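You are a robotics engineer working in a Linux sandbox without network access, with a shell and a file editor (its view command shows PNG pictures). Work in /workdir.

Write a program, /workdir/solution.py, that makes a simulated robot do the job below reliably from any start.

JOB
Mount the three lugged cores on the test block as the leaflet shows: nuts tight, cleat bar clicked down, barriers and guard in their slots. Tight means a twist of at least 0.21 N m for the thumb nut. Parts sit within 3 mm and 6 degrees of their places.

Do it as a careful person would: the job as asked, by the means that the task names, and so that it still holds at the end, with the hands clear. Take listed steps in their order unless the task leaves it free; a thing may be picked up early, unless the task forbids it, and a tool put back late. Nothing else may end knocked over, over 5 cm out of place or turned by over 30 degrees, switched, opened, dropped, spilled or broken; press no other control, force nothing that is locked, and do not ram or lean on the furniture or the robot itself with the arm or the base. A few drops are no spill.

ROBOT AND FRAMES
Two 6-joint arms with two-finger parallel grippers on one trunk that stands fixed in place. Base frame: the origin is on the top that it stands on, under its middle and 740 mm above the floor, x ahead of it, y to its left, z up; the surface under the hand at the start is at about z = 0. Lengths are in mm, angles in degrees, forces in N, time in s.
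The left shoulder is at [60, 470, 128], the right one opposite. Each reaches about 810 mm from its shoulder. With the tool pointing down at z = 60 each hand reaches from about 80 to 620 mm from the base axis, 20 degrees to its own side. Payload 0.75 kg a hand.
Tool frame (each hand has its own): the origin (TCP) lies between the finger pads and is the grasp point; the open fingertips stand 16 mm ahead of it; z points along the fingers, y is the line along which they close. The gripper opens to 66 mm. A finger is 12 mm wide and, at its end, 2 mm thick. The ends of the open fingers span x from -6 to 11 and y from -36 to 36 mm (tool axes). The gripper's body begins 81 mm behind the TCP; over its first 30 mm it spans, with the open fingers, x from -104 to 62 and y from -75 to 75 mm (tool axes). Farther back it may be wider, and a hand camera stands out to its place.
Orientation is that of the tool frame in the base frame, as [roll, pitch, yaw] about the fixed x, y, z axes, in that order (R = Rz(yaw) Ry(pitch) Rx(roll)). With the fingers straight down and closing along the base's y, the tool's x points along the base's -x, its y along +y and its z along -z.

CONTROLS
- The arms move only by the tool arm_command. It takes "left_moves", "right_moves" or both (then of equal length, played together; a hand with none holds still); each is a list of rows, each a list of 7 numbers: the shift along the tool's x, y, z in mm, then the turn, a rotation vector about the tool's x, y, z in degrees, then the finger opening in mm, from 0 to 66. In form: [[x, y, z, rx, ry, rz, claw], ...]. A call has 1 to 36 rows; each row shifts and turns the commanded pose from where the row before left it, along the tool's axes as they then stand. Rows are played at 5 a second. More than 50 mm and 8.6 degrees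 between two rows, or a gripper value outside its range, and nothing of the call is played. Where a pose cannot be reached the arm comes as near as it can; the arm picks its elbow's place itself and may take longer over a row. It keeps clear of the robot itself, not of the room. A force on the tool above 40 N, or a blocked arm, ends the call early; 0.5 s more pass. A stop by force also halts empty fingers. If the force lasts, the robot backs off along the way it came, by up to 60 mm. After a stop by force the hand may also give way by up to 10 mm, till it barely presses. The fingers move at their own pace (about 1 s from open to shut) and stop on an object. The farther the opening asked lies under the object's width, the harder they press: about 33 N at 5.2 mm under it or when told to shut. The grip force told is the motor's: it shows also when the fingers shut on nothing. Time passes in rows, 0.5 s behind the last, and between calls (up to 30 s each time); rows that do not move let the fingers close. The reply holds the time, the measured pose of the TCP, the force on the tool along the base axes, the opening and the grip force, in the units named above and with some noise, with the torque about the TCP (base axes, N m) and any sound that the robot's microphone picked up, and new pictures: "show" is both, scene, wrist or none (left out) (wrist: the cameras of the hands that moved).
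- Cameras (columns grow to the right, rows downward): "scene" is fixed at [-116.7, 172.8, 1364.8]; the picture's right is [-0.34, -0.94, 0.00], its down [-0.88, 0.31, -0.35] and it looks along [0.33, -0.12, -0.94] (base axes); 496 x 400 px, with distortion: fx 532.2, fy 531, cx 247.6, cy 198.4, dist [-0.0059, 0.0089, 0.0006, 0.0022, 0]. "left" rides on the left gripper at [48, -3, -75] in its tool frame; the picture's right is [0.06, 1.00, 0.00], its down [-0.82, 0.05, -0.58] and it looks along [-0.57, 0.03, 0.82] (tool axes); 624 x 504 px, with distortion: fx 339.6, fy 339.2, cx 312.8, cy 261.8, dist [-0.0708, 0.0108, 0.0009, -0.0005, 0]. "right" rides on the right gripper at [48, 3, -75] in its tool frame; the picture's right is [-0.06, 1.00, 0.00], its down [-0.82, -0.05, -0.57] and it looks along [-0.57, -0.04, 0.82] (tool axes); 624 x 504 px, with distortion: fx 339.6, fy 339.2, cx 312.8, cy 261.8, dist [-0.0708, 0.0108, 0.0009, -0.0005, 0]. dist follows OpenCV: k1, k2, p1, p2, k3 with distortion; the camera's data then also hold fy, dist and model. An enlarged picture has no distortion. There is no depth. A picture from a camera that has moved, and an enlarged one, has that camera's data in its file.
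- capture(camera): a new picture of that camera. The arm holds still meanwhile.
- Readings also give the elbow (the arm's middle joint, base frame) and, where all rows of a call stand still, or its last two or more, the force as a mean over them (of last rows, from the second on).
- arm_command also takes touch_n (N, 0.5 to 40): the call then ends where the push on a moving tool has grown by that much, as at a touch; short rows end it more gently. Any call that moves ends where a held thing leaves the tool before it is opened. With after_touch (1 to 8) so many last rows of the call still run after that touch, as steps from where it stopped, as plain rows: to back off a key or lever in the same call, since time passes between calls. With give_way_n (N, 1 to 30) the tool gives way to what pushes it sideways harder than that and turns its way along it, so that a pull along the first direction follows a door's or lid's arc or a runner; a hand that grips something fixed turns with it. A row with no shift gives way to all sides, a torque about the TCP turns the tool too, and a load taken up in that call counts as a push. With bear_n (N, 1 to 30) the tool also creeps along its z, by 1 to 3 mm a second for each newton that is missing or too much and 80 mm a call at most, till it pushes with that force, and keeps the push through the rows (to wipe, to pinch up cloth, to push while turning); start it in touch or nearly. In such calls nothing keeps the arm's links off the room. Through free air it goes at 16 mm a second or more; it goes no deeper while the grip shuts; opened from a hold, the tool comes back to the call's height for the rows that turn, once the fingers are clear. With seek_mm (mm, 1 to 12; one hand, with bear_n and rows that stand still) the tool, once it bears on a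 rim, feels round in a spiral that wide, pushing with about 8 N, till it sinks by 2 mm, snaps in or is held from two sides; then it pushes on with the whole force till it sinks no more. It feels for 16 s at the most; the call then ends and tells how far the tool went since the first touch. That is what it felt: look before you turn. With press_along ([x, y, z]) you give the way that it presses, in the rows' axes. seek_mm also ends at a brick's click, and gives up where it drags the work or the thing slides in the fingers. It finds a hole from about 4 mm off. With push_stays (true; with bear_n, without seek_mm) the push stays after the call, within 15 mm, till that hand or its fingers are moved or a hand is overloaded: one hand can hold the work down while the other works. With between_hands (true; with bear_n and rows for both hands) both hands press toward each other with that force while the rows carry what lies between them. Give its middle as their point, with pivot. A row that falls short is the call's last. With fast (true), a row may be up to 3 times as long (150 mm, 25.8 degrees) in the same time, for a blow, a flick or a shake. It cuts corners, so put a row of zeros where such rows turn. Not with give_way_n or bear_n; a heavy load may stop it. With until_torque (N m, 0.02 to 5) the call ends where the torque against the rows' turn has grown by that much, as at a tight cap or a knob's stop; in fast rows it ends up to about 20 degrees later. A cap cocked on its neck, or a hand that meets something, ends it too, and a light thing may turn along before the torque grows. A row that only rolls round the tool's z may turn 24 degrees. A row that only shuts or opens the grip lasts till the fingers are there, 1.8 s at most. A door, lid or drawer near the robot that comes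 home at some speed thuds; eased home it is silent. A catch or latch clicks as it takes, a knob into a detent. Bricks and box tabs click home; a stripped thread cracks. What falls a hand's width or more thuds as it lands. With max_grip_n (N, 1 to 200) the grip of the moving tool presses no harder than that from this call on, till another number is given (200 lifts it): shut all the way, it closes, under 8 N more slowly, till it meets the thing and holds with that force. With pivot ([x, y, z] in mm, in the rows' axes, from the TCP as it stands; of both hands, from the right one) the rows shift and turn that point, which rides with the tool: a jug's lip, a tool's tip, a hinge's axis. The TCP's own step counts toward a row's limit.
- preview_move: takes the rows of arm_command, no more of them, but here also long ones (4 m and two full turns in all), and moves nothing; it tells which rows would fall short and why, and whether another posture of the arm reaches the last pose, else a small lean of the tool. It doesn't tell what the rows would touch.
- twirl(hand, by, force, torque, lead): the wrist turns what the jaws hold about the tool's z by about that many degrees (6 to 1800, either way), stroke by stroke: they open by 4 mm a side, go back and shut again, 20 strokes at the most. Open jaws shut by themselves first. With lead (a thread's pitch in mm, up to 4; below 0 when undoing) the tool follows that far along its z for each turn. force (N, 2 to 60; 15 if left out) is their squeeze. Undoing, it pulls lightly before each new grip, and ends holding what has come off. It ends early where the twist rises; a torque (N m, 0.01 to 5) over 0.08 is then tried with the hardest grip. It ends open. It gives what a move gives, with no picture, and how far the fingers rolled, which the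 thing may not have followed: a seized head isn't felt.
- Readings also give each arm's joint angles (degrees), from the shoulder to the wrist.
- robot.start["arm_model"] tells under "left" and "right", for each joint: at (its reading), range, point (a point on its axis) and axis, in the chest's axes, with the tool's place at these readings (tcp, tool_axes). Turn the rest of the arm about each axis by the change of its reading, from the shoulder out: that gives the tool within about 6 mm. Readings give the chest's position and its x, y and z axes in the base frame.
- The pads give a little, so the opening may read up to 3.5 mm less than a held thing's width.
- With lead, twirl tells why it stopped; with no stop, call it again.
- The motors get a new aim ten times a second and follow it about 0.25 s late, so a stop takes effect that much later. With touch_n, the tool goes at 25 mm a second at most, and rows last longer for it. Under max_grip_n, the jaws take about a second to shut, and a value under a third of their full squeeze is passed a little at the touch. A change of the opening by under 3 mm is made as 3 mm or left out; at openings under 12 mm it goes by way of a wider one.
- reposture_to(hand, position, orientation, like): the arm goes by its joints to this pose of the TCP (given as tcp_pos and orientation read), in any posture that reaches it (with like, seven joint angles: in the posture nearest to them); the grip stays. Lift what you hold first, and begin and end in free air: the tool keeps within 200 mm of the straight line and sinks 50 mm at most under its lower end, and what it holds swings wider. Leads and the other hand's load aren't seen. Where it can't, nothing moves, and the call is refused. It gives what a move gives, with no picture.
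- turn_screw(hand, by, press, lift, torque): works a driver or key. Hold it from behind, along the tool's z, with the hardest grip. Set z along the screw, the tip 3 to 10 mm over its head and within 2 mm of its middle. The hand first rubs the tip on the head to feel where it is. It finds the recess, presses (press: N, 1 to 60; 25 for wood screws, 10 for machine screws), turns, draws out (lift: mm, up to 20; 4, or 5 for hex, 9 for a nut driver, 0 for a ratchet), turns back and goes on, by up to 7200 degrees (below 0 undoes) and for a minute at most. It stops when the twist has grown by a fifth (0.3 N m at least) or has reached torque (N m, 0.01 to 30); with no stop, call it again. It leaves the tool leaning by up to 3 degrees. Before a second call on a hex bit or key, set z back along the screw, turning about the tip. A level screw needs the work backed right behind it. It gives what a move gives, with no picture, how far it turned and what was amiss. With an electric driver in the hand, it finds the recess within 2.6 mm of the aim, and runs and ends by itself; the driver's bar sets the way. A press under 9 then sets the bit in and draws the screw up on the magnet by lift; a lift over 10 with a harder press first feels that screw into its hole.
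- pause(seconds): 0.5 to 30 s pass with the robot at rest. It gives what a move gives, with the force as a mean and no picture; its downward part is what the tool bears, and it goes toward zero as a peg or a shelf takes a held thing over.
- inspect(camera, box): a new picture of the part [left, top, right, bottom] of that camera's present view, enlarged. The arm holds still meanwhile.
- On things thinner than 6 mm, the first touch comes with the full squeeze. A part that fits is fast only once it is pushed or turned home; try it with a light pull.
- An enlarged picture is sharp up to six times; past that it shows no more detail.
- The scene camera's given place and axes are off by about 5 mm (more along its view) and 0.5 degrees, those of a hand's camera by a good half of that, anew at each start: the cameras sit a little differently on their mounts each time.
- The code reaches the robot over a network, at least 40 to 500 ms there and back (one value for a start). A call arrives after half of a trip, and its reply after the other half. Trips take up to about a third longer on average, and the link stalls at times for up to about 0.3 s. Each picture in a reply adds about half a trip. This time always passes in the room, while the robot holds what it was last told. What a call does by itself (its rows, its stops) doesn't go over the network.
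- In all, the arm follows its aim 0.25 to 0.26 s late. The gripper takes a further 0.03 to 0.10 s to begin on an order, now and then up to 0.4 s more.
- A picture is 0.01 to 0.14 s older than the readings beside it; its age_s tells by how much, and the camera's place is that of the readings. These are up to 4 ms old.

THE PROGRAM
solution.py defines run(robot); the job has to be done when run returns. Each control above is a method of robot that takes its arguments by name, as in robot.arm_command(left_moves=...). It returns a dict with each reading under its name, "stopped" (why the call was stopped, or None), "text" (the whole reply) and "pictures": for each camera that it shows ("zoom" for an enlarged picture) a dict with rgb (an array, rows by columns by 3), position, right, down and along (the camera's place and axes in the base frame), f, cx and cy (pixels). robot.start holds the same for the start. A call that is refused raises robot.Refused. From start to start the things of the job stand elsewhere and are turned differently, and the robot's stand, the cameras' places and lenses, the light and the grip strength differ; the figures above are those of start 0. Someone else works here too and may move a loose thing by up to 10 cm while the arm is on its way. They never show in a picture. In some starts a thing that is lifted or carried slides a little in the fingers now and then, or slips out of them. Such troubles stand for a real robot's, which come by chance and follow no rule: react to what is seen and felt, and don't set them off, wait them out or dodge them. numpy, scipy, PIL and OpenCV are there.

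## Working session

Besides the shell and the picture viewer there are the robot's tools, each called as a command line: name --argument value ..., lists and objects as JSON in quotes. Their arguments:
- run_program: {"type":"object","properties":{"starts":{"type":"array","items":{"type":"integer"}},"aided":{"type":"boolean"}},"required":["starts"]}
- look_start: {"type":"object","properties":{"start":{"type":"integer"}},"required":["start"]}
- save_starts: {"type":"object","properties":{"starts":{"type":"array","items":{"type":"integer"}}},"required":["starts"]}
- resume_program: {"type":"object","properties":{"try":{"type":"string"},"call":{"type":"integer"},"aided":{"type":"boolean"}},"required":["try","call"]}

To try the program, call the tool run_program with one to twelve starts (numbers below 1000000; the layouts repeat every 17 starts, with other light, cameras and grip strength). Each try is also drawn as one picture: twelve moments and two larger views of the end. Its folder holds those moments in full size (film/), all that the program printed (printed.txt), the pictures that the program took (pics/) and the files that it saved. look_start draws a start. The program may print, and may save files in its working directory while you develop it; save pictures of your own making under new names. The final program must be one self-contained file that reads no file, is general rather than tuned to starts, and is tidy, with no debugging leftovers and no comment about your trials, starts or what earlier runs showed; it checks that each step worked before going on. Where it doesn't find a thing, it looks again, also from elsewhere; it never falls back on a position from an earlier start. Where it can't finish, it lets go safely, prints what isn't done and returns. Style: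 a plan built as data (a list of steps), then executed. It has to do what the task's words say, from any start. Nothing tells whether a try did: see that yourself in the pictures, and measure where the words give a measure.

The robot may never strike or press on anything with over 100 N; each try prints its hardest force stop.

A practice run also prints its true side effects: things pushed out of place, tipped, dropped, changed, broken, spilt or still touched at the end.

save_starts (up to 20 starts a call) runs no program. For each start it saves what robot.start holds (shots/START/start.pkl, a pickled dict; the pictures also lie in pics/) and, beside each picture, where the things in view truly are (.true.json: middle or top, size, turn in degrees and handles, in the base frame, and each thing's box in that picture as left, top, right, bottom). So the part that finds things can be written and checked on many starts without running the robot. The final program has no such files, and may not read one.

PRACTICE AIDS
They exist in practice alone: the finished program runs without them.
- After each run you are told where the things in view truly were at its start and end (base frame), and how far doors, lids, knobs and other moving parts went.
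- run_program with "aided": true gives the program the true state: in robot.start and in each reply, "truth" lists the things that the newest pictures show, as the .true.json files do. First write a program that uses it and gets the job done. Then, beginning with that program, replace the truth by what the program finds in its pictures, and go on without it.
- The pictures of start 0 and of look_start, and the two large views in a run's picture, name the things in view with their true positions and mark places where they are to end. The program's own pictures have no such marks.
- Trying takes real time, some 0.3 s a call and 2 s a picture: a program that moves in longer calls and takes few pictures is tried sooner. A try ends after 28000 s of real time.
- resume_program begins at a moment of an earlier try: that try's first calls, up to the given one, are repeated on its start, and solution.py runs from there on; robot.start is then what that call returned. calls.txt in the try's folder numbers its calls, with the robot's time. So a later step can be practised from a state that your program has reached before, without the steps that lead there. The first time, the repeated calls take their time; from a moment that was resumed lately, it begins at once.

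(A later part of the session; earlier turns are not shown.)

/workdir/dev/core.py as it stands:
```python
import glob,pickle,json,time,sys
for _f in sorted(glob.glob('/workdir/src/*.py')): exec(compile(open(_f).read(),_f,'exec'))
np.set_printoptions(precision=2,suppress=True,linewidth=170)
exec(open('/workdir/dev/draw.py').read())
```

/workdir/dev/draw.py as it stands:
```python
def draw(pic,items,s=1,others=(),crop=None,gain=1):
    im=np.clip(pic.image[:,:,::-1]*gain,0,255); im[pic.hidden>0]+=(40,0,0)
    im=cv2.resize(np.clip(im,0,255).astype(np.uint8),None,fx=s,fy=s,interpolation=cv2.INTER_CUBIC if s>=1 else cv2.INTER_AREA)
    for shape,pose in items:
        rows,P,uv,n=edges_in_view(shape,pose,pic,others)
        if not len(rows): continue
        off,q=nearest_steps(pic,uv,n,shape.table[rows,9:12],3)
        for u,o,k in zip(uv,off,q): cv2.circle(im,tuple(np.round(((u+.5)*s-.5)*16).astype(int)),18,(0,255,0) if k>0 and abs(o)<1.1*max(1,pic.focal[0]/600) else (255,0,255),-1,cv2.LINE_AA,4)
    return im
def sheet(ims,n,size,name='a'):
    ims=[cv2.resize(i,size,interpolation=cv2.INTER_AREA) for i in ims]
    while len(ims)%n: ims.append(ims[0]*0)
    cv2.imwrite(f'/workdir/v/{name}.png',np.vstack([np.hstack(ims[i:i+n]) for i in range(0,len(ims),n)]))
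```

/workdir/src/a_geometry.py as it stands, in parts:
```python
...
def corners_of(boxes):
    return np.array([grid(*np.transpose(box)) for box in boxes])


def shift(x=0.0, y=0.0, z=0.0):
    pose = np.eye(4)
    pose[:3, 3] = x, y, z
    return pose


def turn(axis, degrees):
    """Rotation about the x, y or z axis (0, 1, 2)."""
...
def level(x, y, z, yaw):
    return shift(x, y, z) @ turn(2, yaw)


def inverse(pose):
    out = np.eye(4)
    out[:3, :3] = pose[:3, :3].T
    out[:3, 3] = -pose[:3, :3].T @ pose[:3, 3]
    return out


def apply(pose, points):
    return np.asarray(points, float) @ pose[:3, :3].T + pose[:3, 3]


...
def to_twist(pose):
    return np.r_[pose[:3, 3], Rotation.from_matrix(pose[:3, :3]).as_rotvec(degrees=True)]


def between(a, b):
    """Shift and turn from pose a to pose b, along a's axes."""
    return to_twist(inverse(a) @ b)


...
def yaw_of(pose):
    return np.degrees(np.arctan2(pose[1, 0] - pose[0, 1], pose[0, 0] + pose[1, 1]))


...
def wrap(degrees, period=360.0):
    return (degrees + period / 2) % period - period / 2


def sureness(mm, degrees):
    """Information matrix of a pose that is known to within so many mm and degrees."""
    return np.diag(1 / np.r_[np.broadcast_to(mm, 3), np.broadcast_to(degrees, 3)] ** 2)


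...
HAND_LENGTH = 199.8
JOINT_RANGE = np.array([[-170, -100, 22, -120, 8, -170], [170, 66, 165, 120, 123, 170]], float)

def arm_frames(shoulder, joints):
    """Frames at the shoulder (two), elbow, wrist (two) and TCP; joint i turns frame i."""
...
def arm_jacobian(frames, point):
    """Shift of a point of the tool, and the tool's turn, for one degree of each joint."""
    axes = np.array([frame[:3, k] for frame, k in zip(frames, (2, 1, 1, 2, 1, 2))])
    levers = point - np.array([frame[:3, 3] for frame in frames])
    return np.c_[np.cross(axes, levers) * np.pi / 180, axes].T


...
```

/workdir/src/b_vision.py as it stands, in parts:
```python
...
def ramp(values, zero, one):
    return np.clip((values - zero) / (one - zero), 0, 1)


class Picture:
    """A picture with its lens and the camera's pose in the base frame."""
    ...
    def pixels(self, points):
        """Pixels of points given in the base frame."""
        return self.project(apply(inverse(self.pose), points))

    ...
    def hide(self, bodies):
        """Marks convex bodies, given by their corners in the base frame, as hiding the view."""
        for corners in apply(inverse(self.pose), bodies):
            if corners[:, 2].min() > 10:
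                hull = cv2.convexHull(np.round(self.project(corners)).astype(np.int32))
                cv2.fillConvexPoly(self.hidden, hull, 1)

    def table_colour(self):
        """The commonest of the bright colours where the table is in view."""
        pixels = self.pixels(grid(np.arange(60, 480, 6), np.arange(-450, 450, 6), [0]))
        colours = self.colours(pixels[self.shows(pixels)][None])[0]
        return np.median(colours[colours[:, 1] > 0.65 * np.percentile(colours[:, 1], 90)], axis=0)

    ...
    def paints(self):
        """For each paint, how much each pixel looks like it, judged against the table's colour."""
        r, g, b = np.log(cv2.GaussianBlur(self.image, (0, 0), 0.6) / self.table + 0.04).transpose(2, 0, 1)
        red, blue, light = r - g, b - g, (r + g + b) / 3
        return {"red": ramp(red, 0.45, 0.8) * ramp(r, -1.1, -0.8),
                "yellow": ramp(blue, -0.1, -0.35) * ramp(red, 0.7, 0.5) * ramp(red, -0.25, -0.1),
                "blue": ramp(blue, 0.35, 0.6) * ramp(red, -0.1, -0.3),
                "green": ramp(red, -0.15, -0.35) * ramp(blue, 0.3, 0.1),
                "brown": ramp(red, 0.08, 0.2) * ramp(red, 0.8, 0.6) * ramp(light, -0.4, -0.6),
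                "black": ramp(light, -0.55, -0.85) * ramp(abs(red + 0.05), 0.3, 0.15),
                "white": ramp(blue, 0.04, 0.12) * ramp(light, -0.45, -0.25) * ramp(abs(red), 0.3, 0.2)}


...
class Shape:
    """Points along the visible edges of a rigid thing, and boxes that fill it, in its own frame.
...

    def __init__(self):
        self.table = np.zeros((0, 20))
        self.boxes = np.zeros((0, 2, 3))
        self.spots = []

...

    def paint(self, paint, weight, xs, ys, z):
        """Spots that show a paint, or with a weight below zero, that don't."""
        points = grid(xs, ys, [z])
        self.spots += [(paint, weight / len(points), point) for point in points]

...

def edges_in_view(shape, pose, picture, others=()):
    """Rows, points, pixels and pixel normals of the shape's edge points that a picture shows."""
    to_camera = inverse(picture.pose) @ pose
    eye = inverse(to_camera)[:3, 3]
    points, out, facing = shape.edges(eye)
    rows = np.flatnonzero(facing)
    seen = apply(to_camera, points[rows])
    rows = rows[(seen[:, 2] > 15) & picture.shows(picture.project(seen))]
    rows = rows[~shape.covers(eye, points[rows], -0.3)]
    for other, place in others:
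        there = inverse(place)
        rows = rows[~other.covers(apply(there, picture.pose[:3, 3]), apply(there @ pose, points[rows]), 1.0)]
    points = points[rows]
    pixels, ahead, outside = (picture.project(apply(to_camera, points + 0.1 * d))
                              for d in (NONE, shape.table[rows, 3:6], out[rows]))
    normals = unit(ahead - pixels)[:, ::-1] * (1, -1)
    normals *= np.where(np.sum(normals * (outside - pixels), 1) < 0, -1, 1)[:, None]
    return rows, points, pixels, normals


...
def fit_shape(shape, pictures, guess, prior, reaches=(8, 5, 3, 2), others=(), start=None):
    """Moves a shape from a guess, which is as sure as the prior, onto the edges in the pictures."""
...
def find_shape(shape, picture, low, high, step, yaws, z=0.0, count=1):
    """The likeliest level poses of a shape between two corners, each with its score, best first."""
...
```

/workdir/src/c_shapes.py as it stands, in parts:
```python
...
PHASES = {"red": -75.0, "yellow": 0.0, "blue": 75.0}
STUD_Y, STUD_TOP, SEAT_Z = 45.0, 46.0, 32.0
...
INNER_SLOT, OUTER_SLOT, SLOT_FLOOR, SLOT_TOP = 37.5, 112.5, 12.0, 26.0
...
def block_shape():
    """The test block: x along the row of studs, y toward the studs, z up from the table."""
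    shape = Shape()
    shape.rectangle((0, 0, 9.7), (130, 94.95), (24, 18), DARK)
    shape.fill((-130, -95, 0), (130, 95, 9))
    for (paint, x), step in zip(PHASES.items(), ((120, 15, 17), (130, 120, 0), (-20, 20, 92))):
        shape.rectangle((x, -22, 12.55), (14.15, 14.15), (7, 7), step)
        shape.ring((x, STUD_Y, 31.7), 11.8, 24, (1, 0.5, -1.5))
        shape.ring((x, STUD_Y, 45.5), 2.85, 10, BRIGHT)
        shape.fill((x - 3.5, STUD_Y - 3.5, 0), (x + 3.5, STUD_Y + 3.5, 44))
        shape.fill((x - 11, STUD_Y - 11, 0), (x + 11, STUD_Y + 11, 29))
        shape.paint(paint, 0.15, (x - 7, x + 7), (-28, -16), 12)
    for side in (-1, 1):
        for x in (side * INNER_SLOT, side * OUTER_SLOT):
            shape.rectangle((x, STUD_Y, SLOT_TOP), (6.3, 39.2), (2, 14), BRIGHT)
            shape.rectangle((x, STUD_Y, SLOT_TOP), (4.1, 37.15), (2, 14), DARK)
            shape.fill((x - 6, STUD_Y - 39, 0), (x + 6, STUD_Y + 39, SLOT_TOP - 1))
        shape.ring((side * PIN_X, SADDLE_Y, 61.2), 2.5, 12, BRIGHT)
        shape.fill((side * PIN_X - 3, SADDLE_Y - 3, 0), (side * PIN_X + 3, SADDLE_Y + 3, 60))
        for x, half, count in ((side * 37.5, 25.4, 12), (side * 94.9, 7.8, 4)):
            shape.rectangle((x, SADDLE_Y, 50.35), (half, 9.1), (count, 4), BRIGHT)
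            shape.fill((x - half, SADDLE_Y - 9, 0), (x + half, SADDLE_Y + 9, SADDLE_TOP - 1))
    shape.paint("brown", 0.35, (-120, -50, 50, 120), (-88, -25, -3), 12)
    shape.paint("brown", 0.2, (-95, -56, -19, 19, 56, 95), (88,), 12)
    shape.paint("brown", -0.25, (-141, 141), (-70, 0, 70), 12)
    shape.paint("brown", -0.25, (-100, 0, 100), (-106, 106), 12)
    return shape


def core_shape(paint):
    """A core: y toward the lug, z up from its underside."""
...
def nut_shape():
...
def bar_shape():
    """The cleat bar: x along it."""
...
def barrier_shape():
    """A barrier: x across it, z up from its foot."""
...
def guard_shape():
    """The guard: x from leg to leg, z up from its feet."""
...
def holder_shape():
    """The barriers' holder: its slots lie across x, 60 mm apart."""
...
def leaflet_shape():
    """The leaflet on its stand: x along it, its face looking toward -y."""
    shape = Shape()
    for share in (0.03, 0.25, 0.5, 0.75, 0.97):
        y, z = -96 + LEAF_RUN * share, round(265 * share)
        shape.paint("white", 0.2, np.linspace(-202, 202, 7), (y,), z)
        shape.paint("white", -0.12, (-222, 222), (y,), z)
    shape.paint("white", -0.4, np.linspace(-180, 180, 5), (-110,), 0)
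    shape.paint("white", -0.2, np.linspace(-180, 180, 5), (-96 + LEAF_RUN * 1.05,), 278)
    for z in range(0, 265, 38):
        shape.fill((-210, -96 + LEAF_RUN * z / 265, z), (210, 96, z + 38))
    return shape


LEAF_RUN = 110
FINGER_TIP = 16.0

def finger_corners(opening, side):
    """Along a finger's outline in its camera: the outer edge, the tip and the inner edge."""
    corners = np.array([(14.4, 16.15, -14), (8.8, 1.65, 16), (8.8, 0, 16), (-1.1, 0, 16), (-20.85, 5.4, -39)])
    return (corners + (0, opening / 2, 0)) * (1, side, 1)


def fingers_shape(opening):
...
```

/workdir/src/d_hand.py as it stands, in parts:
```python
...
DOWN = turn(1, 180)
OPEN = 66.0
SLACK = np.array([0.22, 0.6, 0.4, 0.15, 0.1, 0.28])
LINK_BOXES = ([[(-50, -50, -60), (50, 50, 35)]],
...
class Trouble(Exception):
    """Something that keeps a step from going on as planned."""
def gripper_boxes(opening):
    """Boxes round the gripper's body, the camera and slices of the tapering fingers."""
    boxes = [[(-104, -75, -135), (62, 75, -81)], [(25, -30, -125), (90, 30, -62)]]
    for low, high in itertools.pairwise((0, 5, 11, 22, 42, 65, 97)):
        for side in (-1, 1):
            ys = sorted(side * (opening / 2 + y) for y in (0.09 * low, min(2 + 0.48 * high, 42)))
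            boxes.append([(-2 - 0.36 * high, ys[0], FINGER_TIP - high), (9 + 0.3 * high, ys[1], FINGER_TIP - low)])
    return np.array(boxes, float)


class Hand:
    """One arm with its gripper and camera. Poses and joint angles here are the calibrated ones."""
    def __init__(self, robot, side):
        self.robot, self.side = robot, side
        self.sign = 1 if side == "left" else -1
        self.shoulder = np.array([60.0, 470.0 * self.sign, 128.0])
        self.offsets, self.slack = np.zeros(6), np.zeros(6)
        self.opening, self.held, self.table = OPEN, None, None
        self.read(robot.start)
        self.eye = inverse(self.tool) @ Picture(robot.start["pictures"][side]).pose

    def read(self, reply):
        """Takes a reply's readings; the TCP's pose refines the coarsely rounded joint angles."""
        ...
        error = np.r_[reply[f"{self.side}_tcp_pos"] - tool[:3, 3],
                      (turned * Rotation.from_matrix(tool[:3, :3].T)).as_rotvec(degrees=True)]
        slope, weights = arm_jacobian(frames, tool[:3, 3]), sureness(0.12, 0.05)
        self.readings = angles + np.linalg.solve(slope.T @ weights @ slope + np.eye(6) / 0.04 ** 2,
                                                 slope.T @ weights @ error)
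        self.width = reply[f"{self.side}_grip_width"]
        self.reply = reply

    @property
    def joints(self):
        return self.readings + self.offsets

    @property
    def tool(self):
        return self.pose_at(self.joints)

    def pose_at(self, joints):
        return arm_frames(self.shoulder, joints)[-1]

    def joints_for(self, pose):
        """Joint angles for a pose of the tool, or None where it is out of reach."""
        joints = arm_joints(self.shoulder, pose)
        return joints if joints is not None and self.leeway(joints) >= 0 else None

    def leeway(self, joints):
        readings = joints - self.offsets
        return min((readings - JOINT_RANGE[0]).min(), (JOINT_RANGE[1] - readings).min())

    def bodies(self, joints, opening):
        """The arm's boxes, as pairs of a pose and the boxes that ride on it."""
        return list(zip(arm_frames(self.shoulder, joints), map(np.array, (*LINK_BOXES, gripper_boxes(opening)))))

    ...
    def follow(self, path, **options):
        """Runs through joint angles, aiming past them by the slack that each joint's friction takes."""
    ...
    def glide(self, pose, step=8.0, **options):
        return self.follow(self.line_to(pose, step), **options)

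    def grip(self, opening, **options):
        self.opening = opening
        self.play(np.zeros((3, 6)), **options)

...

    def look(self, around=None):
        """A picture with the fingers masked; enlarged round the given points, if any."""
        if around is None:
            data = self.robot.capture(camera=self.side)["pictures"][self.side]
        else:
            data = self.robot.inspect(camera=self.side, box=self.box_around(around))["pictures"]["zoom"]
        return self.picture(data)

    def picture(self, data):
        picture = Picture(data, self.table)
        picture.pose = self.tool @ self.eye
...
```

```bash
cd /workdir
python3 - <<'E'
s=open('src/b_vision.py').read()
a=s.index('        return {"red"'); b=s.index('\n\n\n',a)
s=s[:a]+'''        return {"red": ramp(red, 0.3, 0.6) * ramp(r, -0.7, -0.45),
                "yellow": ramp(blue, -0.06, -0.22) * ramp(red, 0.55, 0.4) * ramp(red, -0.25, -0.1) * ramp(g, -1.1, -0.8),
                "blue": ramp(blue, 0.25, 0.45) * ramp(red, -0.08, -0.22),
                "green": ramp(red, -0.08, -0.22) * ramp(blue, 0.25, 0.1),
                "dark": ramp(light, -0.22, -0.42),
                "black": ramp(light, -0.3, -0.55) * ramp(abs(red + 0.05), 0.3, 0.17) * ramp(blue, -0.2, -0.05),
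                "white": ramp(blue, 0.025, 0.075) * ramp(light, -0.45, -0.25) * ramp(abs(red), 0.3, 0.2)}'''+s[b:]
open('src/b_vision.py','w').write(s)
s=open('src/c_shapes.py').read()
s=s.replace('"brown"','"dark"').replace("shape.paint(paint, 0.15, (x - 7, x + 7), (-28, -16), 12)","shape.paint(paint, 0.12, (x - 7, x + 7), (-28, -16), 12)\n        shape.paint(\"yellow\", 0.05, (x - 6, x + 6), (STUD_Y,), SEAT_Z)")
s=s.replace('shape.paint("dark", 0.35,','shape.paint("dark", 0.3,').replace('shape.paint("dark", 0.2,','shape.paint("dark", 0.19,')
open('src/c_shapes.py','w').write(s)
s=open('src/a_geometry.py').read()
s=s.replace("JOINT_RANGE = np.array([[-170, -100, 22, -120, 8, -170], [170, 66, 165, 120, 123, 170]], float)","JOINT_RANGE = np.array([[-76.3, -70, 22, -120, 8, -172], [63, 67, 165, 120, 123, 172]])")
open('src/a_geometry.py','w').write(s)
s=open('src/d_hand.py').read()
s=s.replace("        readings = joints - self.offsets\n        return min(","        readings = (joints - self.offsets) * (self.sign, 1, 1, 1, 1, 1)\n        return min(")
s=s.replace("SLACK = np.array([0.22, 0.6, 0.4, 0.15, 0.1, 0.28])","SLACK = np.array([0.3, 0.63, 0.43, 0.12, 0.07, 0.3])")
open('src/d_hand.py','w').write(s)
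E
cd dev && cat > t8.py <<'E'
from core import *
class R: pass
BP=pickle.load(open('blocks.pkl','rb'))
SH={'block':block_shape(),'leaflet':leaflet_shape(),'guard':guard_shape(),'barrier':barrier_shape(),'bar':bar_shape(),'nut':nut_shape(),**{c:core_shape(c) for c in PHASES}}
NAME={'leaflet':'leaflet','guard':'terminal guard','barrier':'phase barrier','bar':'cleat bar','nut':'thumb nut',**{c:'lugged core' for c in PHASES}}
STAND=np.array([[(-22,-22,0),(22,22,1000)],[(-45,-45,0),(45,45,70)]]+[b for y in(470,-470) for b in([(-45,y-105,0),(165,y+105,25)],[(-150,y-45,0),(130,y+45,70)])],float)
def data():
    for f in sorted(glob.glob('../runs/01[0-4]_start*/log.pkl')):
        k=int(f.split('start')[1].split('/')[0]); L=pickle.load(open(f,'rb')); yield k,L['start'],L['scene'],L['joints'],L['truth']
if __name__=='__main__':
  for k,S,sc,J,truth in data():
    r=R(); r.start=S; H=[Hand(r,s) for s in ('left','right')]; p=Picture(sc); p.hide(corners_of(STAND))
    for h,j in zip(H,J):
        for T,B in h.bodies(j,66): p.hide(apply(T,corners_of(B)))
    p.table=p.table_colour(); line=f'{k}: '; t0=time.time()
    for name,sh in SH.items():
        n={'nut':3,'barrier':2}.get(name,1); per={'nut':1,'bar':180,'guard':180,'barrier':180}.get(name,360)
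        lo,hi,step,dy={'leaflet':((-400,-500),(850,500),12,5),'block':((100,-350),(500,350),6,4)}.get(name,((-80,-680),(680,680),4,6))
        F=find_shape(sh,p,lo,hi,step,np.arange(0,per,dy),12*(name=='barrier'),n+1)
        line+=f' {name}'
        for i,(s,T) in enumerate(F):
            if name=='block': e=(*(T[:2,3]-np.array(BP[k])[:2,3] if np.ndim(BP[k])==2 else T[:2,3]-BP[k][:2]),yaw_of(T))
            else:
                c=[t for t in truth if t['name']==NAME[name]]
                if not c: e=(*T[:2,3],yaw_of(T))
                else: t=min(c,key=lambda t:np.linalg.norm(T[:2,3]-t['centre'][:2])); e=(*(T[:2,3]-t['centre'][:2]),wrap(yaw_of(T)-t['yaw'],per))
            line+=' %.2f(%d,%d,%d)'%(s,*np.round(e)) if i<n else ' [%.2f]'%s
        if name in('block','leaflet'): p.hide(apply(F[0][1],corners_of(sh.boxes if name=='leaflet' else [[(-128,-93,0),(128,93,30)]])))
    print(line,'%.1fs'%(time.time()-t0))
E
python3 t8.py 2>&1 | head -c 5000
```

```text
0:  block 0.70(-2,-4,-89) [0.35] leaflet 0.54(648,52,-90) [0.50] guard 0.47(-82,-655,-44) [0.42] barrier 0.61(5,9,-2) 0.60(6,11,-2) [0.28] bar 1.00(4,9,0) [0.62] nut 0.98(5,9,0) 0.68(-174,319,0) 0.66(-118,334,0) [0.53] red 1.00(4,8,1) [0.85] yellow 0.99(1,6,0) [0.83] blue 1.00(4,7,0) [0.91] 1.5s
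10:  block 0.79(3,0,-91) [0.43] leaflet 0.50(18,23,-26) [0.49] guard 0.98(17,-14,0) [0.53] barrier 0.13(-52,886,-7) 0.12(-24,885,-4) [0.06] bar 0.86(-146,1082,44) [0.82] nut 0.93(9,-8,0) 0.91(13,-14,0) 0.62(403,94,0) [0.55] red 0.80(13,-16,1) [0.74] yellow 0.73(252,13,47) [0.66] blue 1.00(16,-14,-1) [0.85] 1.6s
3:  block 0.97(3,1,90) [0.48] leaflet 0.62(-172,40,90) [0.54] guard 0.94(12,-5,0) [0.51] barrier 0.66(15,-10,-1) 0.66(18,-10,-2) [0.30] bar 1.00(13,-10,0) [0.62] nut 1.00(12,-7,0) 1.00(13,-8,0) 1.00(13,-9,0) [0.72] red 1.00(10,-7,-2) [0.85] yellow 0.97(8,-4,-1) [0.82] blue 1.00(12,-5,0) [0.85] 1.6s
9:  block 0.69(-3,-2,-89) [0.42] leaflet 0.53(740,28,-79) [0.48] guard 0.90(17,19,-1) [0.47] barrier 0.62(12,14,-2) 0.40(13,13,-3) [0.32] bar 1.00(14,13,1) [0.87] nut 0.99(13,15,0) 0.69(243,194,0) 0.63(8,17,0) [0.57] red 1.00(12,14,1) [0.87] yellow 0.83(14,12,-3) [0.71] blue 1.00(13,14,0) [0.85] 1.7s
5:  block 0.97(-2,0,-90) [0.48] leaflet 0.51(656,172,-90) [0.41] guard 0.52(-533,-941,9) [0.35] barrier 0.68(2,5,1) 0.66(2,5,1) [0.38] bar 1.00(3,0,0) [0.67] nut 1.00(3,3,0) 0.97(5,9,0) 0.73(214,441,0) [0.73] red 1.00(5,3,1) [0.95] yellow 0.96(4,4,1) [0.83] blue 1.00(3,2,0) [0.95] 1.2s
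6:  block 0.84(-2,1,-90) [0.45] leaflet 0.62(668,-144,-97) [0.44] guard 0.96(-1,4,-1) [0.48] barrier 0.64(-2,8,-2) 0.61(-4,9,-1) [0.32] bar 1.00(-4,6,-1) [0.77] nut 1.00(-2,6,0) 1.00(-3,5,0) 0.99(-2,4,0) [0.63] red 1.00(0,6,-1) [0.85] yellow 0.95(-1,7,-1) [0.79] blue 1.00(1,5,1) [0.97] 1.6s
7:  block 0.97(-1,-4,-89) [0.50] leaflet 0.55(728,64,-83) [0.38] guard 0.94(4,-2,0) [0.51] barrier 0.76(-3,7,-4) 0.76(-3,5,2) [0.36] bar 1.00(-4,6,-1) [0.65] nut 1.00(0,6,0) 1.00(-3,6,0) 1.00(-3,3,0) [0.73] red 1.00(-1,3,-2) [0.87] yellow 0.97(-1,2,0) [0.82] blue 1.00(1,4,-2) [0.85] 1.2s
8:  block 0.76(1,0,-92) [0.47] leaflet 0.48(716,-104,-47) [0.47] guard 0.41(-567,-687,55) [0.41] barrier 0.74(6,3,-1) 0.71(6,5,-2) [0.43] bar 0.94(7,0,2) [0.85] nut 1.00(10,3,0) 1.00(9,4,0) 0.85(11,0,0) [0.48] red 0.99(13,8,0) [0.85] yellow 0.76(192,194,-97) [0.68] blue 0.63(12,14,9) [0.62] 1.4s
```

```bash
cd /workdir/dev && cat > t9.py <<'E'
from t8 import *
col={'red':(0,0,255),'yellow':(0,255,255),'blue':(255,0,0),'green':(0,255,0),'dark':(40,40,40),'black':(80,0,80),'white':(200,200,200)}
def cmap(p): return np.clip(sum(p.paints[c][...,None]*np.array(col[c]) for c in col),0,255).astype(np.uint8)
if __name__=='__main__':
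  ims=[]
  for k,S,sc,J,truth in data():
    if k not in (0,8,9,5): continue
    r=R(); r.start=S; H=[Hand(r,s) for s in ('left','right')]; p=Picture(sc); p.hide(corners_of(STAND))
    for h,j in zip(H,J):
        for T,B in h.bodies(j,66): p.hide(apply(T,corners_of(B)))
    p.table=p.table_colour(); ims+=[draw(p,[]),cmap(p)]
  sheet(ims,4,(496,400))
E
python3 t9.py 2>&1 | head -c 2000
```

```text
(no output)
```

View /workdir/v/a.png

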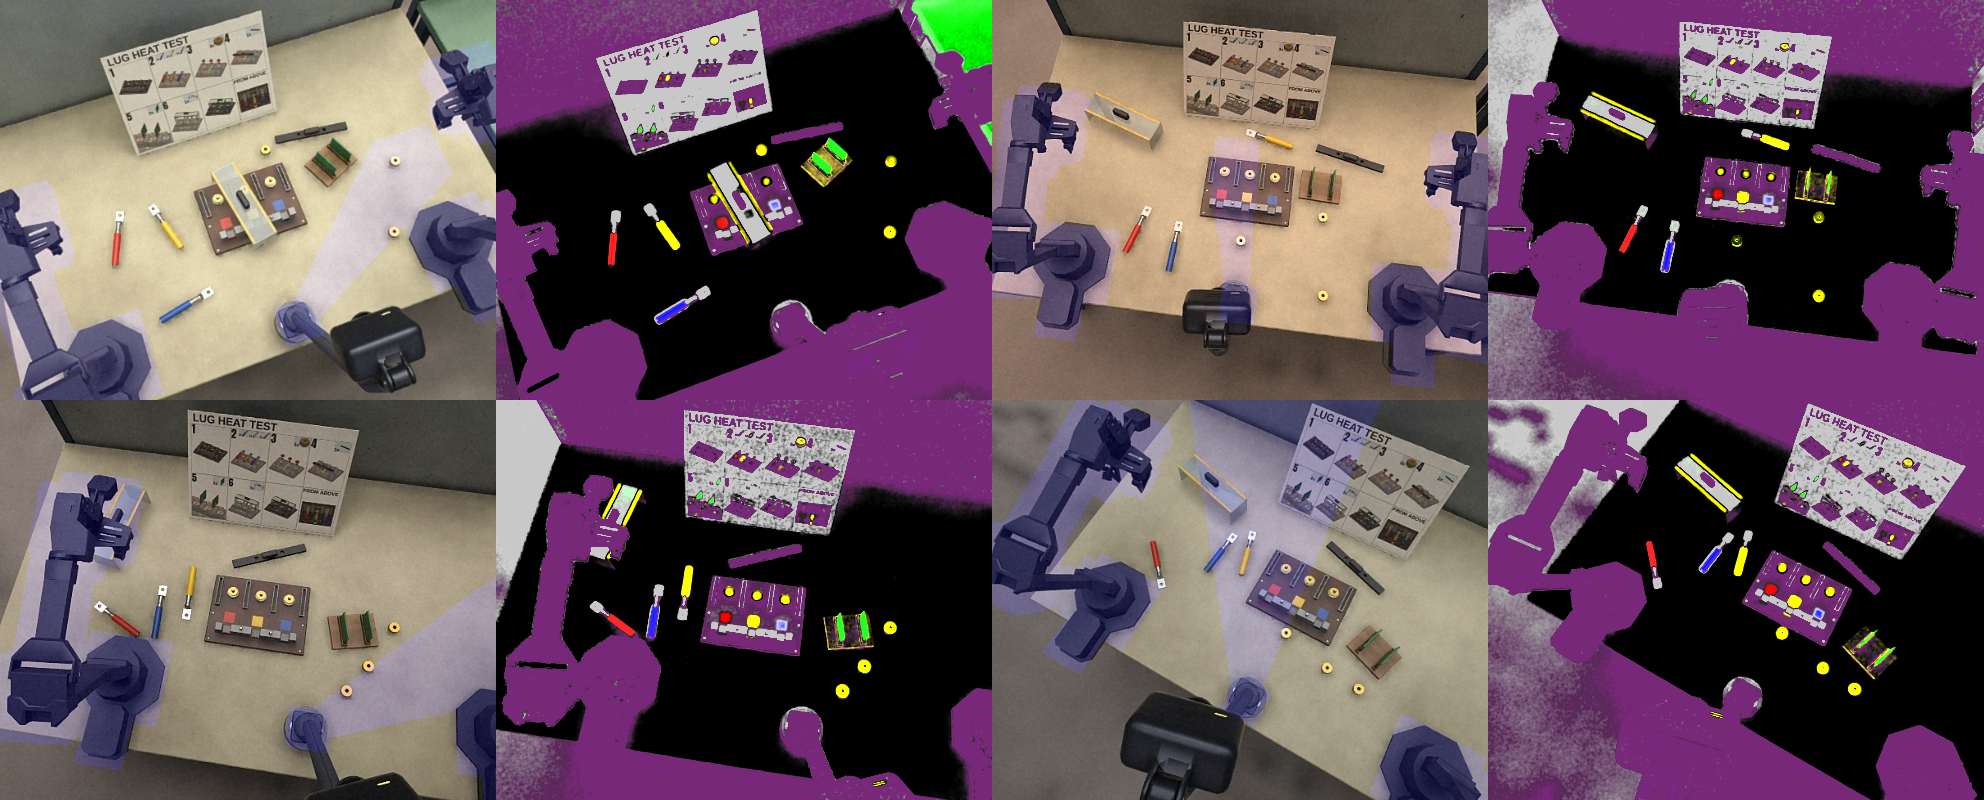

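```bash
cd /workdir/dev && cat > t10.py <<'E'
from t8 import *
P={k:Picture(sc) for k,S,sc,J,t in data()}
def tri(obs): return least_squares(lambda x:np.concatenate([P[k].pixels(x)-u for k,u in obs]),[0,0,500.]) 
r=tri([(0,(380,350)),(9,(225,307)),(8,(188,325)),(10,(360,28))]); print('webcam',r.x,r.fun)
def onz(k,u,z): return least_squares(lambda x:P[k].pixels(np.r_[x,z])-u,[300,0.]).x
def ony(k,u): return least_squares(lambda x:P[k].pixels(np.r_[x[0],0,x[1]])-u,[0,300.]).x
print('mast',[ony(10,u) for u in ((277,255),(353,115),(368,62))])
for k,U in ((0,((100,44),(263,11),(276,110),(138,154))),(9,((191,22),(343,37),(326,128),(200,124))),(5,((188,10),(366,30),(342,134),(190,119)))):
    print(k,[onz(k,u,z) for u,z in zip(U,(265,265,0,0))])
E
python3 t10.py 2>&1 | head -c 2000
```

```text
webcam [-113.96   12.53  720.9 ] [ -4.07  -6.54   0.3    3.09  -0.75  12.45 -16.27  -3.11]
mast [array([-3.72, 89.08]), array([-147.02,  571.28]), array([-157.22,  672.7 ])]
0 [array([773.2, 244. ]), array([ 731.22, -170.3 ]), array([ 589.51, -166.47]), array([588.23, 250.5 ])]
9 [array([716.58, 243.32]), array([ 718.69, -177.64]), array([ 575.71, -178.8 ]), array([540.85, 212.81])]
5 [array([692.49, 391.07]), array([693.54, -44.8 ]), array([553.49, -51.22]), array([539.19, 389.7 ])]
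```

```bash
cd /workdir && python3 - <<'E'
s=open('src/b_vision.py').read()
s=s.replace('''"yellow": ramp(blue, -0.06, -0.22) * ramp(red, 0.55, 0.4) * ramp(red, -0.25, -0.1) * ramp(g, -1.1, -0.8),''','''"yellow": ramp(0.4 * light - blue, 0.07, 0.2) * ramp(red, 0.55, 0.4) * ramp(red, -0.25, -0.1),''')
s=s.replace('''def edges_in_view(''','''def seen_from(information, frame):
    """The information about a thing's pose, from what is known along the axes of a frame on it."""
    axes, to_frame = frame[:3, :3].T, np.zeros((6, 6))
    to_frame[:3, :3] = to_frame[3:, 3:] = axes
    to_frame[:3, 3:] = axes @ np.cross(np.eye(3), frame[:3, 3]).T * np.pi / 180
    return to_frame.T @ information @ to_frame


def edges_in_view(''')
open('src/b_vision.py','w').write(s)
s=open('src/c_shapes.py').read()
s=s.replace("LEAF_RUN = 110\n","").replace("LEAF_RUN","150")
a=s.index("    for share in (0.03"); b=s.index("    for z in range(0, 265, 38)")
s=s[:a]+'''    for share in (0.02, 0.2, 0.47, 0.8, 0.97):
        y, z = -96 + 150 * share, round(265 * share)
        shape.paint("white", 0.2, np.linspace(-204, 204, 9), (y,), z)
        shape.paint("white", -0.15, (-222, 222), (y,), z)
    shape.paint("white", -0.4, np.linspace(-180, 180, 5), (-108,), 0)
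    shape.paint("white", -0.2, np.linspace(-180, 180, 5), (62,), 278)
'''+s[b:]
open('src/c_shapes.py','w').write(s)
s=open('src/d_hand.py').read()
s=s.replace("[(25, -30, -125), (90, 30, -62)]]","[(28, -25, -90), (66, 25, -63)],\n             [(40, -25, -115), (80, 25, -78)]]")
s=s.replace('''    def grip(self, opening''','''    def settle(self, pose, point=NONE, within=0.4, degrees=1.0):
        """Brings a point of the tool to its place; the light wrist joints take the last millimetres."""
        for _ in range(8):
            tool = self.tool
            error = apply(pose, point) - apply(tool, point)
            turned = tool[:3, :3] @ between(tool, pose)[3:]
            aside = np.linalg.norm(error[:2])
            if aside > 2.2 or abs(error[2]) > 1.6 or np.linalg.norm(turned[:2]) > 1.2:
                self.glide(pose, 5)
            elif aside > within or abs(turned[2]) > degrees:
                slope = arm_jacobian(arm_frames(self.shoulder, self.joints), apply(tool, point))[[0, 1, 5], 3:]
                self.follow([self.joints + np.r_[0, 0, 0, np.linalg.solve(slope, np.r_[error[:2], turned[2]])]])
            else:
                return

    def rise(self, mm, step=6.0, **options):
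        return self.glide(shift(z=mm) @ self.tool, step, **options)

    def grip(self, opening''')
s=s.replace('''    def look(self, around=None):
        """A picture with the fingers masked; enlarged round the given points, if any."""
        if around is None:
            data = self.robot.capture(camera=self.side)["pictures"][self.side]
        else:
            data = self.robot.inspect(camera=self.side, box=self.box_around(around))["pictures"]["zoom"]
        return self.picture(data)

    def picture(self, data):
''','''    def look(self):
        return self.picture(self.robot.capture(camera=self.side)["pictures"][self.side])

    def picture(self, data):
        """A picture of this hand's camera, with the fingers masked."""
''')
s=s.replace('''        self.eye = inverse(self.tool) @ Picture(robot.start["pictures"][side]).pose
''','''        self.eye = inverse(self.tool) @ Picture(robot.start["pictures"][side]).pose
        self.table = self.picture(robot.start["pictures"][side]).table_colour()
''')
open('src/d_hand.py','w').write(s)
E
cat > src/e_parts.py <<'E'
# ---------------------------------------------------------------------------------------- parts

@dataclass(eq=False)
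class Grasp:
    """The tool's pose in a part's frame, the part's width there, and how awkward that hold is."""
    pose: np.ndarray
    width: float
    cost: float


def grasps_at(point, yaw, width, pitches, cost=0.0, rolls=(0,), depth=5.0, ahead=3.0):
    """Holds that pinch a point so deep inside the fingertips, with the tool leaning in various ways."""
    pinch = shift(-ahead, 0, depth - FINGER_TIP)
    return [Grasp(level(*point, yaw) @ DOWN @ turn(0, roll) @ turn(1, pitch) @ pinch, width,
                  cost + abs(pitch) / 25 + abs(roll) / 5)
            for pitch in sorted({sign * pitch for pitch in pitches for sign in (-1, 1)}) for roll in rolls]


@dataclass(eq=False)
class Kind:
    """A sort of part. It looks the same after a turn by its period, and stands at its rest height."""
    name: str
    shape: Shape
    grasps: list
    period: float
    least_score: float
    rest: float = 0.0

    def turns(self, pose):
        return [pose @ turn(2, yaw) for yaw in np.arange(0, 360, self.period)]

    def nearest_turn(self, pose, like):
        """The same placing of the part, described by the frame that is nearest to another."""
        yaw = yaw_of(inverse(pose) @ like)
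        return pose @ turn(2, yaw if self is NUT else yaw - wrap(yaw, self.period))


@dataclass(eq=False)
class Part:
    kind: Kind
    pose: np.ndarray = None
    mounted: bool = False


LEANS = (0, 10, 20, 30, 38)
CORES = {paint: Kind(f"{paint} core", core_shape(paint),
                     grasps_at((0, -2, 9), 90, 18, LEANS, rolls=(0, -15, 15))
                     + grasps_at((0, -2, 9), -90, 18, LEANS, cost=2.5, rolls=(0, -15, 15)), 360, 0.55)
         for paint in PHASES}
NUT = Kind("thumb nut", nut_shape(), grasps_at((0, 0, 12), 0, 29, (0, 8, 14, 20, 27, 34, 38, 41), ahead=1), 15, 0.55)
BAR = Kind("cleat bar", bar_shape(), grasps_at((0, 0, 18.5), 0, 16, LEANS, depth=4)
           + grasps_at((0, 0, 18.5), 90, 44, LEANS, cost=2, depth=4), 180, 0.6)
BARRIER = Kind("barrier", barrier_shape(), grasps_at((0, 0, 50), 90, 4, LEANS), 180, 0.35, SLOT_FLOOR)
GUARD = Kind("guard", guard_shape(), grasps_at((0, 0, 82), 0, 16, LEANS)
             + grasps_at((0, 0, 82), 90, 50, LEANS, cost=2), 180, 0.55)
BLOCK, HOLDER, LEAFLET = block_shape(), holder_shape(), leaflet_shape()

TABLE_LOW, TABLE_HIGH = (-80, -680), (680, 680)
STAND = np.array([[(-45, -45, 0), (45, 45, 80)], [(-175, -55, 640), (-55, 55, 770)]]
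                 + [[(-38 - 0.3 * z, -22, z + 80), (22 - 0.3 * z, 22, z + 140)] for z in range(0, 560, 60)]
                 + [box for y in (-470, 470) for box in ([(-45, y - 105, 0), (165, y + 105, 25)],
                                                         [(-150, y - 55, 0), (130, y + 55, 75)])], float)


E
cat > src/f_ways.py <<'E'
# ---------------------------------------------------------------------------------- finding ways

def solids(bodies):
    """Middles, axes and half sizes of all boxes of some bodies, each given as a pose and its boxes."""
    bodies = [(pose, boxes) for pose, boxes in bodies if len(boxes)]
    return (np.vstack([apply(pose, boxes.mean(1)) for pose, boxes in bodies]),
            np.concatenate([np.broadcast_to(pose[:3, :3], (len(boxes), 3, 3)) for pose, boxes in bodies]),
            np.vstack([(boxes[:, 1] - boxes[:, 0]) / 2 for _, boxes in bodies]))


def clearance(first, second, enough=60.0):
    """The least distance between two sets of boxes, or a little less; below zero where they overlap."""
    (middles, axes, halves), (other_middles, other_axes, other_halves) = first, second
    apart = other_middles - middles[:, None]
    sizes = np.linalg.norm(halves, axis=1)[:, None] + np.linalg.norm(other_halves, axis=1)
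    i, j = np.nonzero(np.linalg.norm(apart, axis=2) < sizes + enough)
    cosines = abs(axes[i].transpose(0, 2, 1) @ other_axes[j])
    gaps = np.stack([abs(apart[i, j, None] @ axes[i])[:, 0] - halves[i] - (cosines @ other_halves[j, :, None])[..., 0],
                     abs(apart[i, j, None] @ other_axes[j])[:, 0] - other_halves[j] - (halves[i, None] @ cosines)[:, 0]])
    return (np.linalg.norm(np.maximum(gaps, 0), axis=2) + np.minimum(gaps.max(2), 0)).max(0).min(initial=enough)


def height_over_table(tool, opening):
    """How far the gripper's lowest corner is above the table."""
    tips = [finger_corners(opening, side) for side in (-1, 1)]
    return apply(tool, np.vstack([*tips, *corners_of(gripper_boxes(opening)[:3] + [[-3], [3]])]))[:, 2].min()


def room_at(hand, joints, obstacles):
    """The clearance of the forearm, the gripper and what it holds, the table included."""
    bodies = hand.bodies(joints, hand.width)[2:]
    tool = bodies[-1][0]
    lowest = height_over_table(tool, hand.width)
    if hand.held:
        part, hold = hand.held
        bodies.append((tool @ hold, part.kind.shape.bulk))
        lowest = min(lowest, apply(tool @ hold, corners_of(part.kind.shape.bulk))[..., 2].min())
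    return min(clearance(solids(bodies), obstacles), lowest)


def drawn_in(hand, joints, height, radius):
    """The same posture of the hand, raised to a height and drawn toward the shoulder as needed."""
    pose = hand.pose_at(joints)
    pose[2, 3] = max(pose[2, 3], height)
    outward = turn(2, joints[0])[:3, 0]
    first = max((pose[:3, 3] - hand.shoulder) @ outward - radius, 0)
    for back in np.arange(first, first + 300, 20):
        found = hand.joints_for(shift(*-back * outward) @ pose)
        if found is not None:
            return found
    return joints


def find_way(hand, goal, obstacles):
    """Joint angles along the shortest clear way to a posture, spaced closely where room is tight."""
    levers, start, ways = np.array([9, 9, 7, 4, 4, 2.2]), hand.joints, []
    for height, radius in itertools.product((0, 110, 150, 190, 240, 300), (900, 450, 350, 270)):
        stops = [start, drawn_in(hand, start, height, radius), drawn_in(hand, goal, height, radius), goal]
        legs = [np.linspace(a, b, int(np.max(abs(b - a) * levers) / 9) + 2)[1:] for a, b in itertools.pairwise(stops)
                if not np.allclose(a, b)]
        ways.append(np.vstack(legs or [goal]))
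    ends, best = [room_at(hand, joints, obstacles) for joints in (start, goal)], (-np.inf, None, None)
    for way in sorted(ways, key=len):
        steps = np.arange(len(way))
        need = np.minimum(np.minimum(ends[0] + 1.5 * steps, ends[1] + 1.5 * steps[::-1]) - 1, 28)
        rooms = []
        for joints, wanted in zip(way, need):
            rooms.append(room_at(hand, joints, obstacles))
            if rooms[-1] - wanted <= best[0]:
                break
        else:
            best = (np.min(rooms - need), way, np.array(rooms))
            if best[0] >= 0:
                break
    _, way, rooms = best
    if rooms.min() < min(*ends, 4) - 2:
        raise Trouble(f"the {hand.side} arm has no clear way")
    speeds = np.minimum(np.clip(rooms / 14, 1, 4), 1 + np.minimum(np.arange(len(way)), np.arange(len(way))[::-1]) / 3)
    times = np.cumsum(1 / speeds)
    ticks = np.linspace(0, times[-1], int(times[-1]) + 1)[1:]
    return np.array([np.interp(ticks, times, angles) for angles in way.T]).T


@dataclass
class Reach:
    """A hand at a part's place: the part's pose, the tool's, and the opening that has room there."""
    cost: float
    place: np.ndarray = None
    tool: np.ndarray = None
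    opening: float = OPEN


def rate_reach(hand, grasp, place, obstacles, lift):
    """How well a hand can come straight down to hold a part at a place, and go up again."""
    tool = place @ grasp.pose
    postures = [hand.joints_for(shift(z=height) @ tool) for height in (0, lift)]
    if any(joints is None for joints in postures) or height_over_table(tool, grasp.width) < 1:
        return Reach(np.inf)
    leeways = [min(hand.leeway(joints), (170 - abs(joints[5])) / 3) for joints in postures]
    options = []
    for spare, cost in ((22, 0), (14, 0.15), (8, 0.5)):
        opening = min(grasp.width + spare, OPEN)
        room = min(clearance(solids(hand.bodies(joints, opening)[2:]), obstacles) for joints in postures)
        if room > 0 and height_over_table(tool, opening) > 0.5:
            options.append(Reach(cost + 2 * ramp(room, 14, 0) ** 2 + 2 * ramp(min(leeways), 7, 0) ** 2
                                 + 0.3 * ramp(postures[0][2], 70, 20) + abs(postures[0][5]) / 900, place, tool, opening))
        if room > 14 and options:
            break
    return min(options, key=lambda reach: reach.cost, default=Reach(np.inf))


def best_reach(hand, kind, grasp, place, obstacles, lift):
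    return min((rate_reach(hand, grasp, turned, obstacles, lift) for turned in kind.turns(place)),
               key=lambda reach: reach.cost)


E
python3 - <<'E'
s=open('/workdir/src/b_vision.py').read()
s=s.replace('''    def paint(self, paint''','''    @property
    def bulk(self):
        """Boxes that take in the whole thing."""
        return self.boxes + [[-self.skin], [self.skin]]

    def paint(self, paint''').replace('''    def __init__(self):
        self.table = np.zeros((0, 20))''','''    def __init__(self, skin=0.0):
        self.skin = np.array(skin)
        self.table = np.zeros((0, 20))''')
open('/workdir/src/b_vision.py','w').write(s)
s=open('/workdir/src/c_shapes.py').read()
for name,k in (('block_shape',1),('core_shape',2.5),('nut_shape',3),('bar_shape',1),('barrier_shape',0.5),('guard_shape',2)):
    a=s.index('def '+name); b=s.index('Shape()',a); s=s[:b]+f'Shape({k})'+s[b+7:]
open('/workdir/src/c_shapes.py','w').write(s)
s=open('/workdir/src/b_vision.py').read().replace("self.skin = np.array(skin)","self.skin = skin"); open('/workdir/src/b_vision.py','w').write(s)
E
cd dev && python3 - <<'E'
s=open('t8.py').read()
import re
s=re.sub(r"STAND=.*\n","",s)
s=s.replace("for name,sh in SH.items():","for name,sh in SH.items():").replace("if name in('block','leaflet'): p.hide(apply(F[0][1],corners_of(sh.boxes if name=='leaflet' else [[(-128,-93,0),(128,93,30)]])))","""if name=='block': Bk=F[0][1]
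        if name=='guard': p.hide(apply(Bk,corners_of([[(-128,-93,0),(128,93,30)]])))
        if name=='leaflet': p.hide(apply(F[0][1],corners_of(sh.boxes)))""").replace("5),'block'","4),'block'").replace("(850,500),12","(850,500),8")
open('t8.py','w').write(s)
E
python3 t8.py 2>&1 | head -c 5000
cat > t11.py <<'E'
from core import *
class R: pass
E=[]
for k in range(17):
    r=R(); r.start=pickle.load(open(f'../shots/{k}/start.pkl','rb'))
    for s in ('left','right'):
        h=Hand(r,s); p=Picture(r.start['pictures'][s]); p.pose=h.eye
        f=fit_shape(fingers_shape(h.width),[p],np.eye(4),sureness(2.5,.25),(28,20,12,6,3,2)); E.append((f.share,*to_twist(f.pose)))
E=np.array(E); print(E[:,0]); print(E[[4,5,8,9]])
E
python3 t11.py
```

```text
0:  block 0.72(-2,-4,-89) [0.34] leaflet 0.89(685,44,-90) [0.54] guard 0.87(6,8,0) [0.54] barrier 0.61(5,9,-2) 0.60(6,11,-2) [0.28] bar 1.00(4,9,0) [0.66] nut 1.00(6,8,0) 1.00(6,7,0) 0.99(7,9,0) [0.68] red 1.00(4,8,1) [0.85] yellow 1.00(4,6,0) [0.85] blue 1.00(4,7,0) [0.91] 1.8s
10:  block 0.78(1,0,-89) [0.48] leaflet 0.82(34,-29,-1) [0.50] guard 0.98(16,-17,0) [0.50] barrier 0.60(34,-3,-61) 0.56(30,-36,4) [0.56] bar 1.00(22,-28,0) [0.86] nut 0.85(13,-14,0) 0.79(18,-15,0) 0.73(9,-14,0) [0.63] red 0.80(13,-16,1) [0.74] yellow 0.80(231,-82,-139) [0.75] blue 1.00(16,-14,-1) [0.85] 1.1s
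3:  block 0.97(3,1,90) [0.43] leaflet 0.71(-160,39,93) [0.57] guard 0.98(12,-4,-1) [0.57] barrier 0.66(15,-10,-1) 0.66(18,-10,-2) [0.30] bar 1.00(13,-10,0) [0.62] nut 1.00(12,-6,0) 1.00(11,-8,0) 1.00(14,-10,0) [0.70] red 1.00(10,-7,-2) [0.85] yellow 1.00(8,-4,1) [0.85] blue 1.00(12,-5,0) [0.85] 1.7s
9:  block 0.95(-5,0,-90) [0.47] leaflet 0.80(672,36,-90) [0.51] guard 0.92(17,15,-1) [0.50] barrier 0.62(12,14,-2) 0.40(13,13,-3) [0.32] bar 1.00(14,13,1) [0.87] nut 1.00(12,15,0) 0.98(14,14,0) 0.74(14,15,0) [0.72] red 1.00(12,14,1) [0.87] yellow 0.95(14,13,0) [0.81] blue 1.00(13,14,0) [0.85] 1.8s
5:  block 0.96(-2,0,-90) [0.48] leaflet 0.79(645,185,-90) [0.48] guard 0.30(-169,-453,12) [0.29] barrier 0.68(2,5,1) 0.66(2,5,1) [0.38] bar 1.00(3,3,1) [0.63] nut 1.00(2,3,0) 1.00(3,1,0) 1.00(4,2,0) [0.73] red 1.00(5,3,1) [0.95] yellow 0.98(8,4,1) [0.84] blue 1.00(3,2,0) [0.95] 1.6s
6:  block 0.85(-2,1,-90) [0.45] leaflet 0.80(667,-145,-96) [0.53] guard 0.99(-1,4,-1) [0.48] barrier 0.64(-2,8,-2) 0.61(-4,9,-1) [0.32] bar 1.00(-4,6,-1) [0.77] nut 1.00(-2,6,0) 1.00(0,7,0) 1.00(-1,4,0) [0.61] red 1.00(0,6,-1) [0.85] yellow 0.98(0,6,-1) [0.83] blue 1.00(1,5,1) [0.97] 1.6s
7:  block 0.97(-1,-4,-89) [0.44] leaflet 0.78(653,79,-90) [0.43] guard 0.93(4,1,-1) [0.54] barrier 0.76(-3,7,-4) 0.76(-3,5,2) [0.36] bar 1.00(-4,6,-1) [0.60] nut 1.00(-2,5,0) 1.00(0,6,0) 1.00(-2,2,0) [0.72] red 1.00(-1,3,-2) [0.87] yellow 1.00(2,5,0) [0.84] blue 1.00(1,4,-2) [0.85] 1.2s
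8:  block 0.96(-3,0,-90) [0.47] leaflet 0.81(685,-1,-90) [0.51] guard 0.97(13,5,0) [0.56] barrier 0.74(6,3,-1) 0.71(6,5,-2) [0.43] bar 1.00(11,5,0) [0.68] nut 1.00(9,4,0) 1.00(11,4,0) 1.00(10,1,0) [0.69] red 0.99(13,8,0) [0.85] yellow 0.98(14,4,-1) [0.83] blue 1.00(12,5,0) [0.85] 1.2s
[0.98 0.9  1.   0.98 0.99 0.92 1.   0.99 1.   0.98 0.99 0.98 0.99 1.   1.   1.   0.98 0.98 1.   0.97 1.   1.   1.   1.   0.99 1.   1.   0.99 0.96 0.97 0.99 0.99 0.99
 1.  ]
[[ 0.99  0.59  0.47  2.17  0.05  0.1   0.15]
 [ 0.92  2.43 -1.28 -1.96  0.05 -0.05 -0.14]
 [ 1.    1.84  2.21  2.62  0.07 -0.05 -0.14]
 [ 0.98 -0.97 -0.64  2.07 -0.07  0.17 -0.18]]
```

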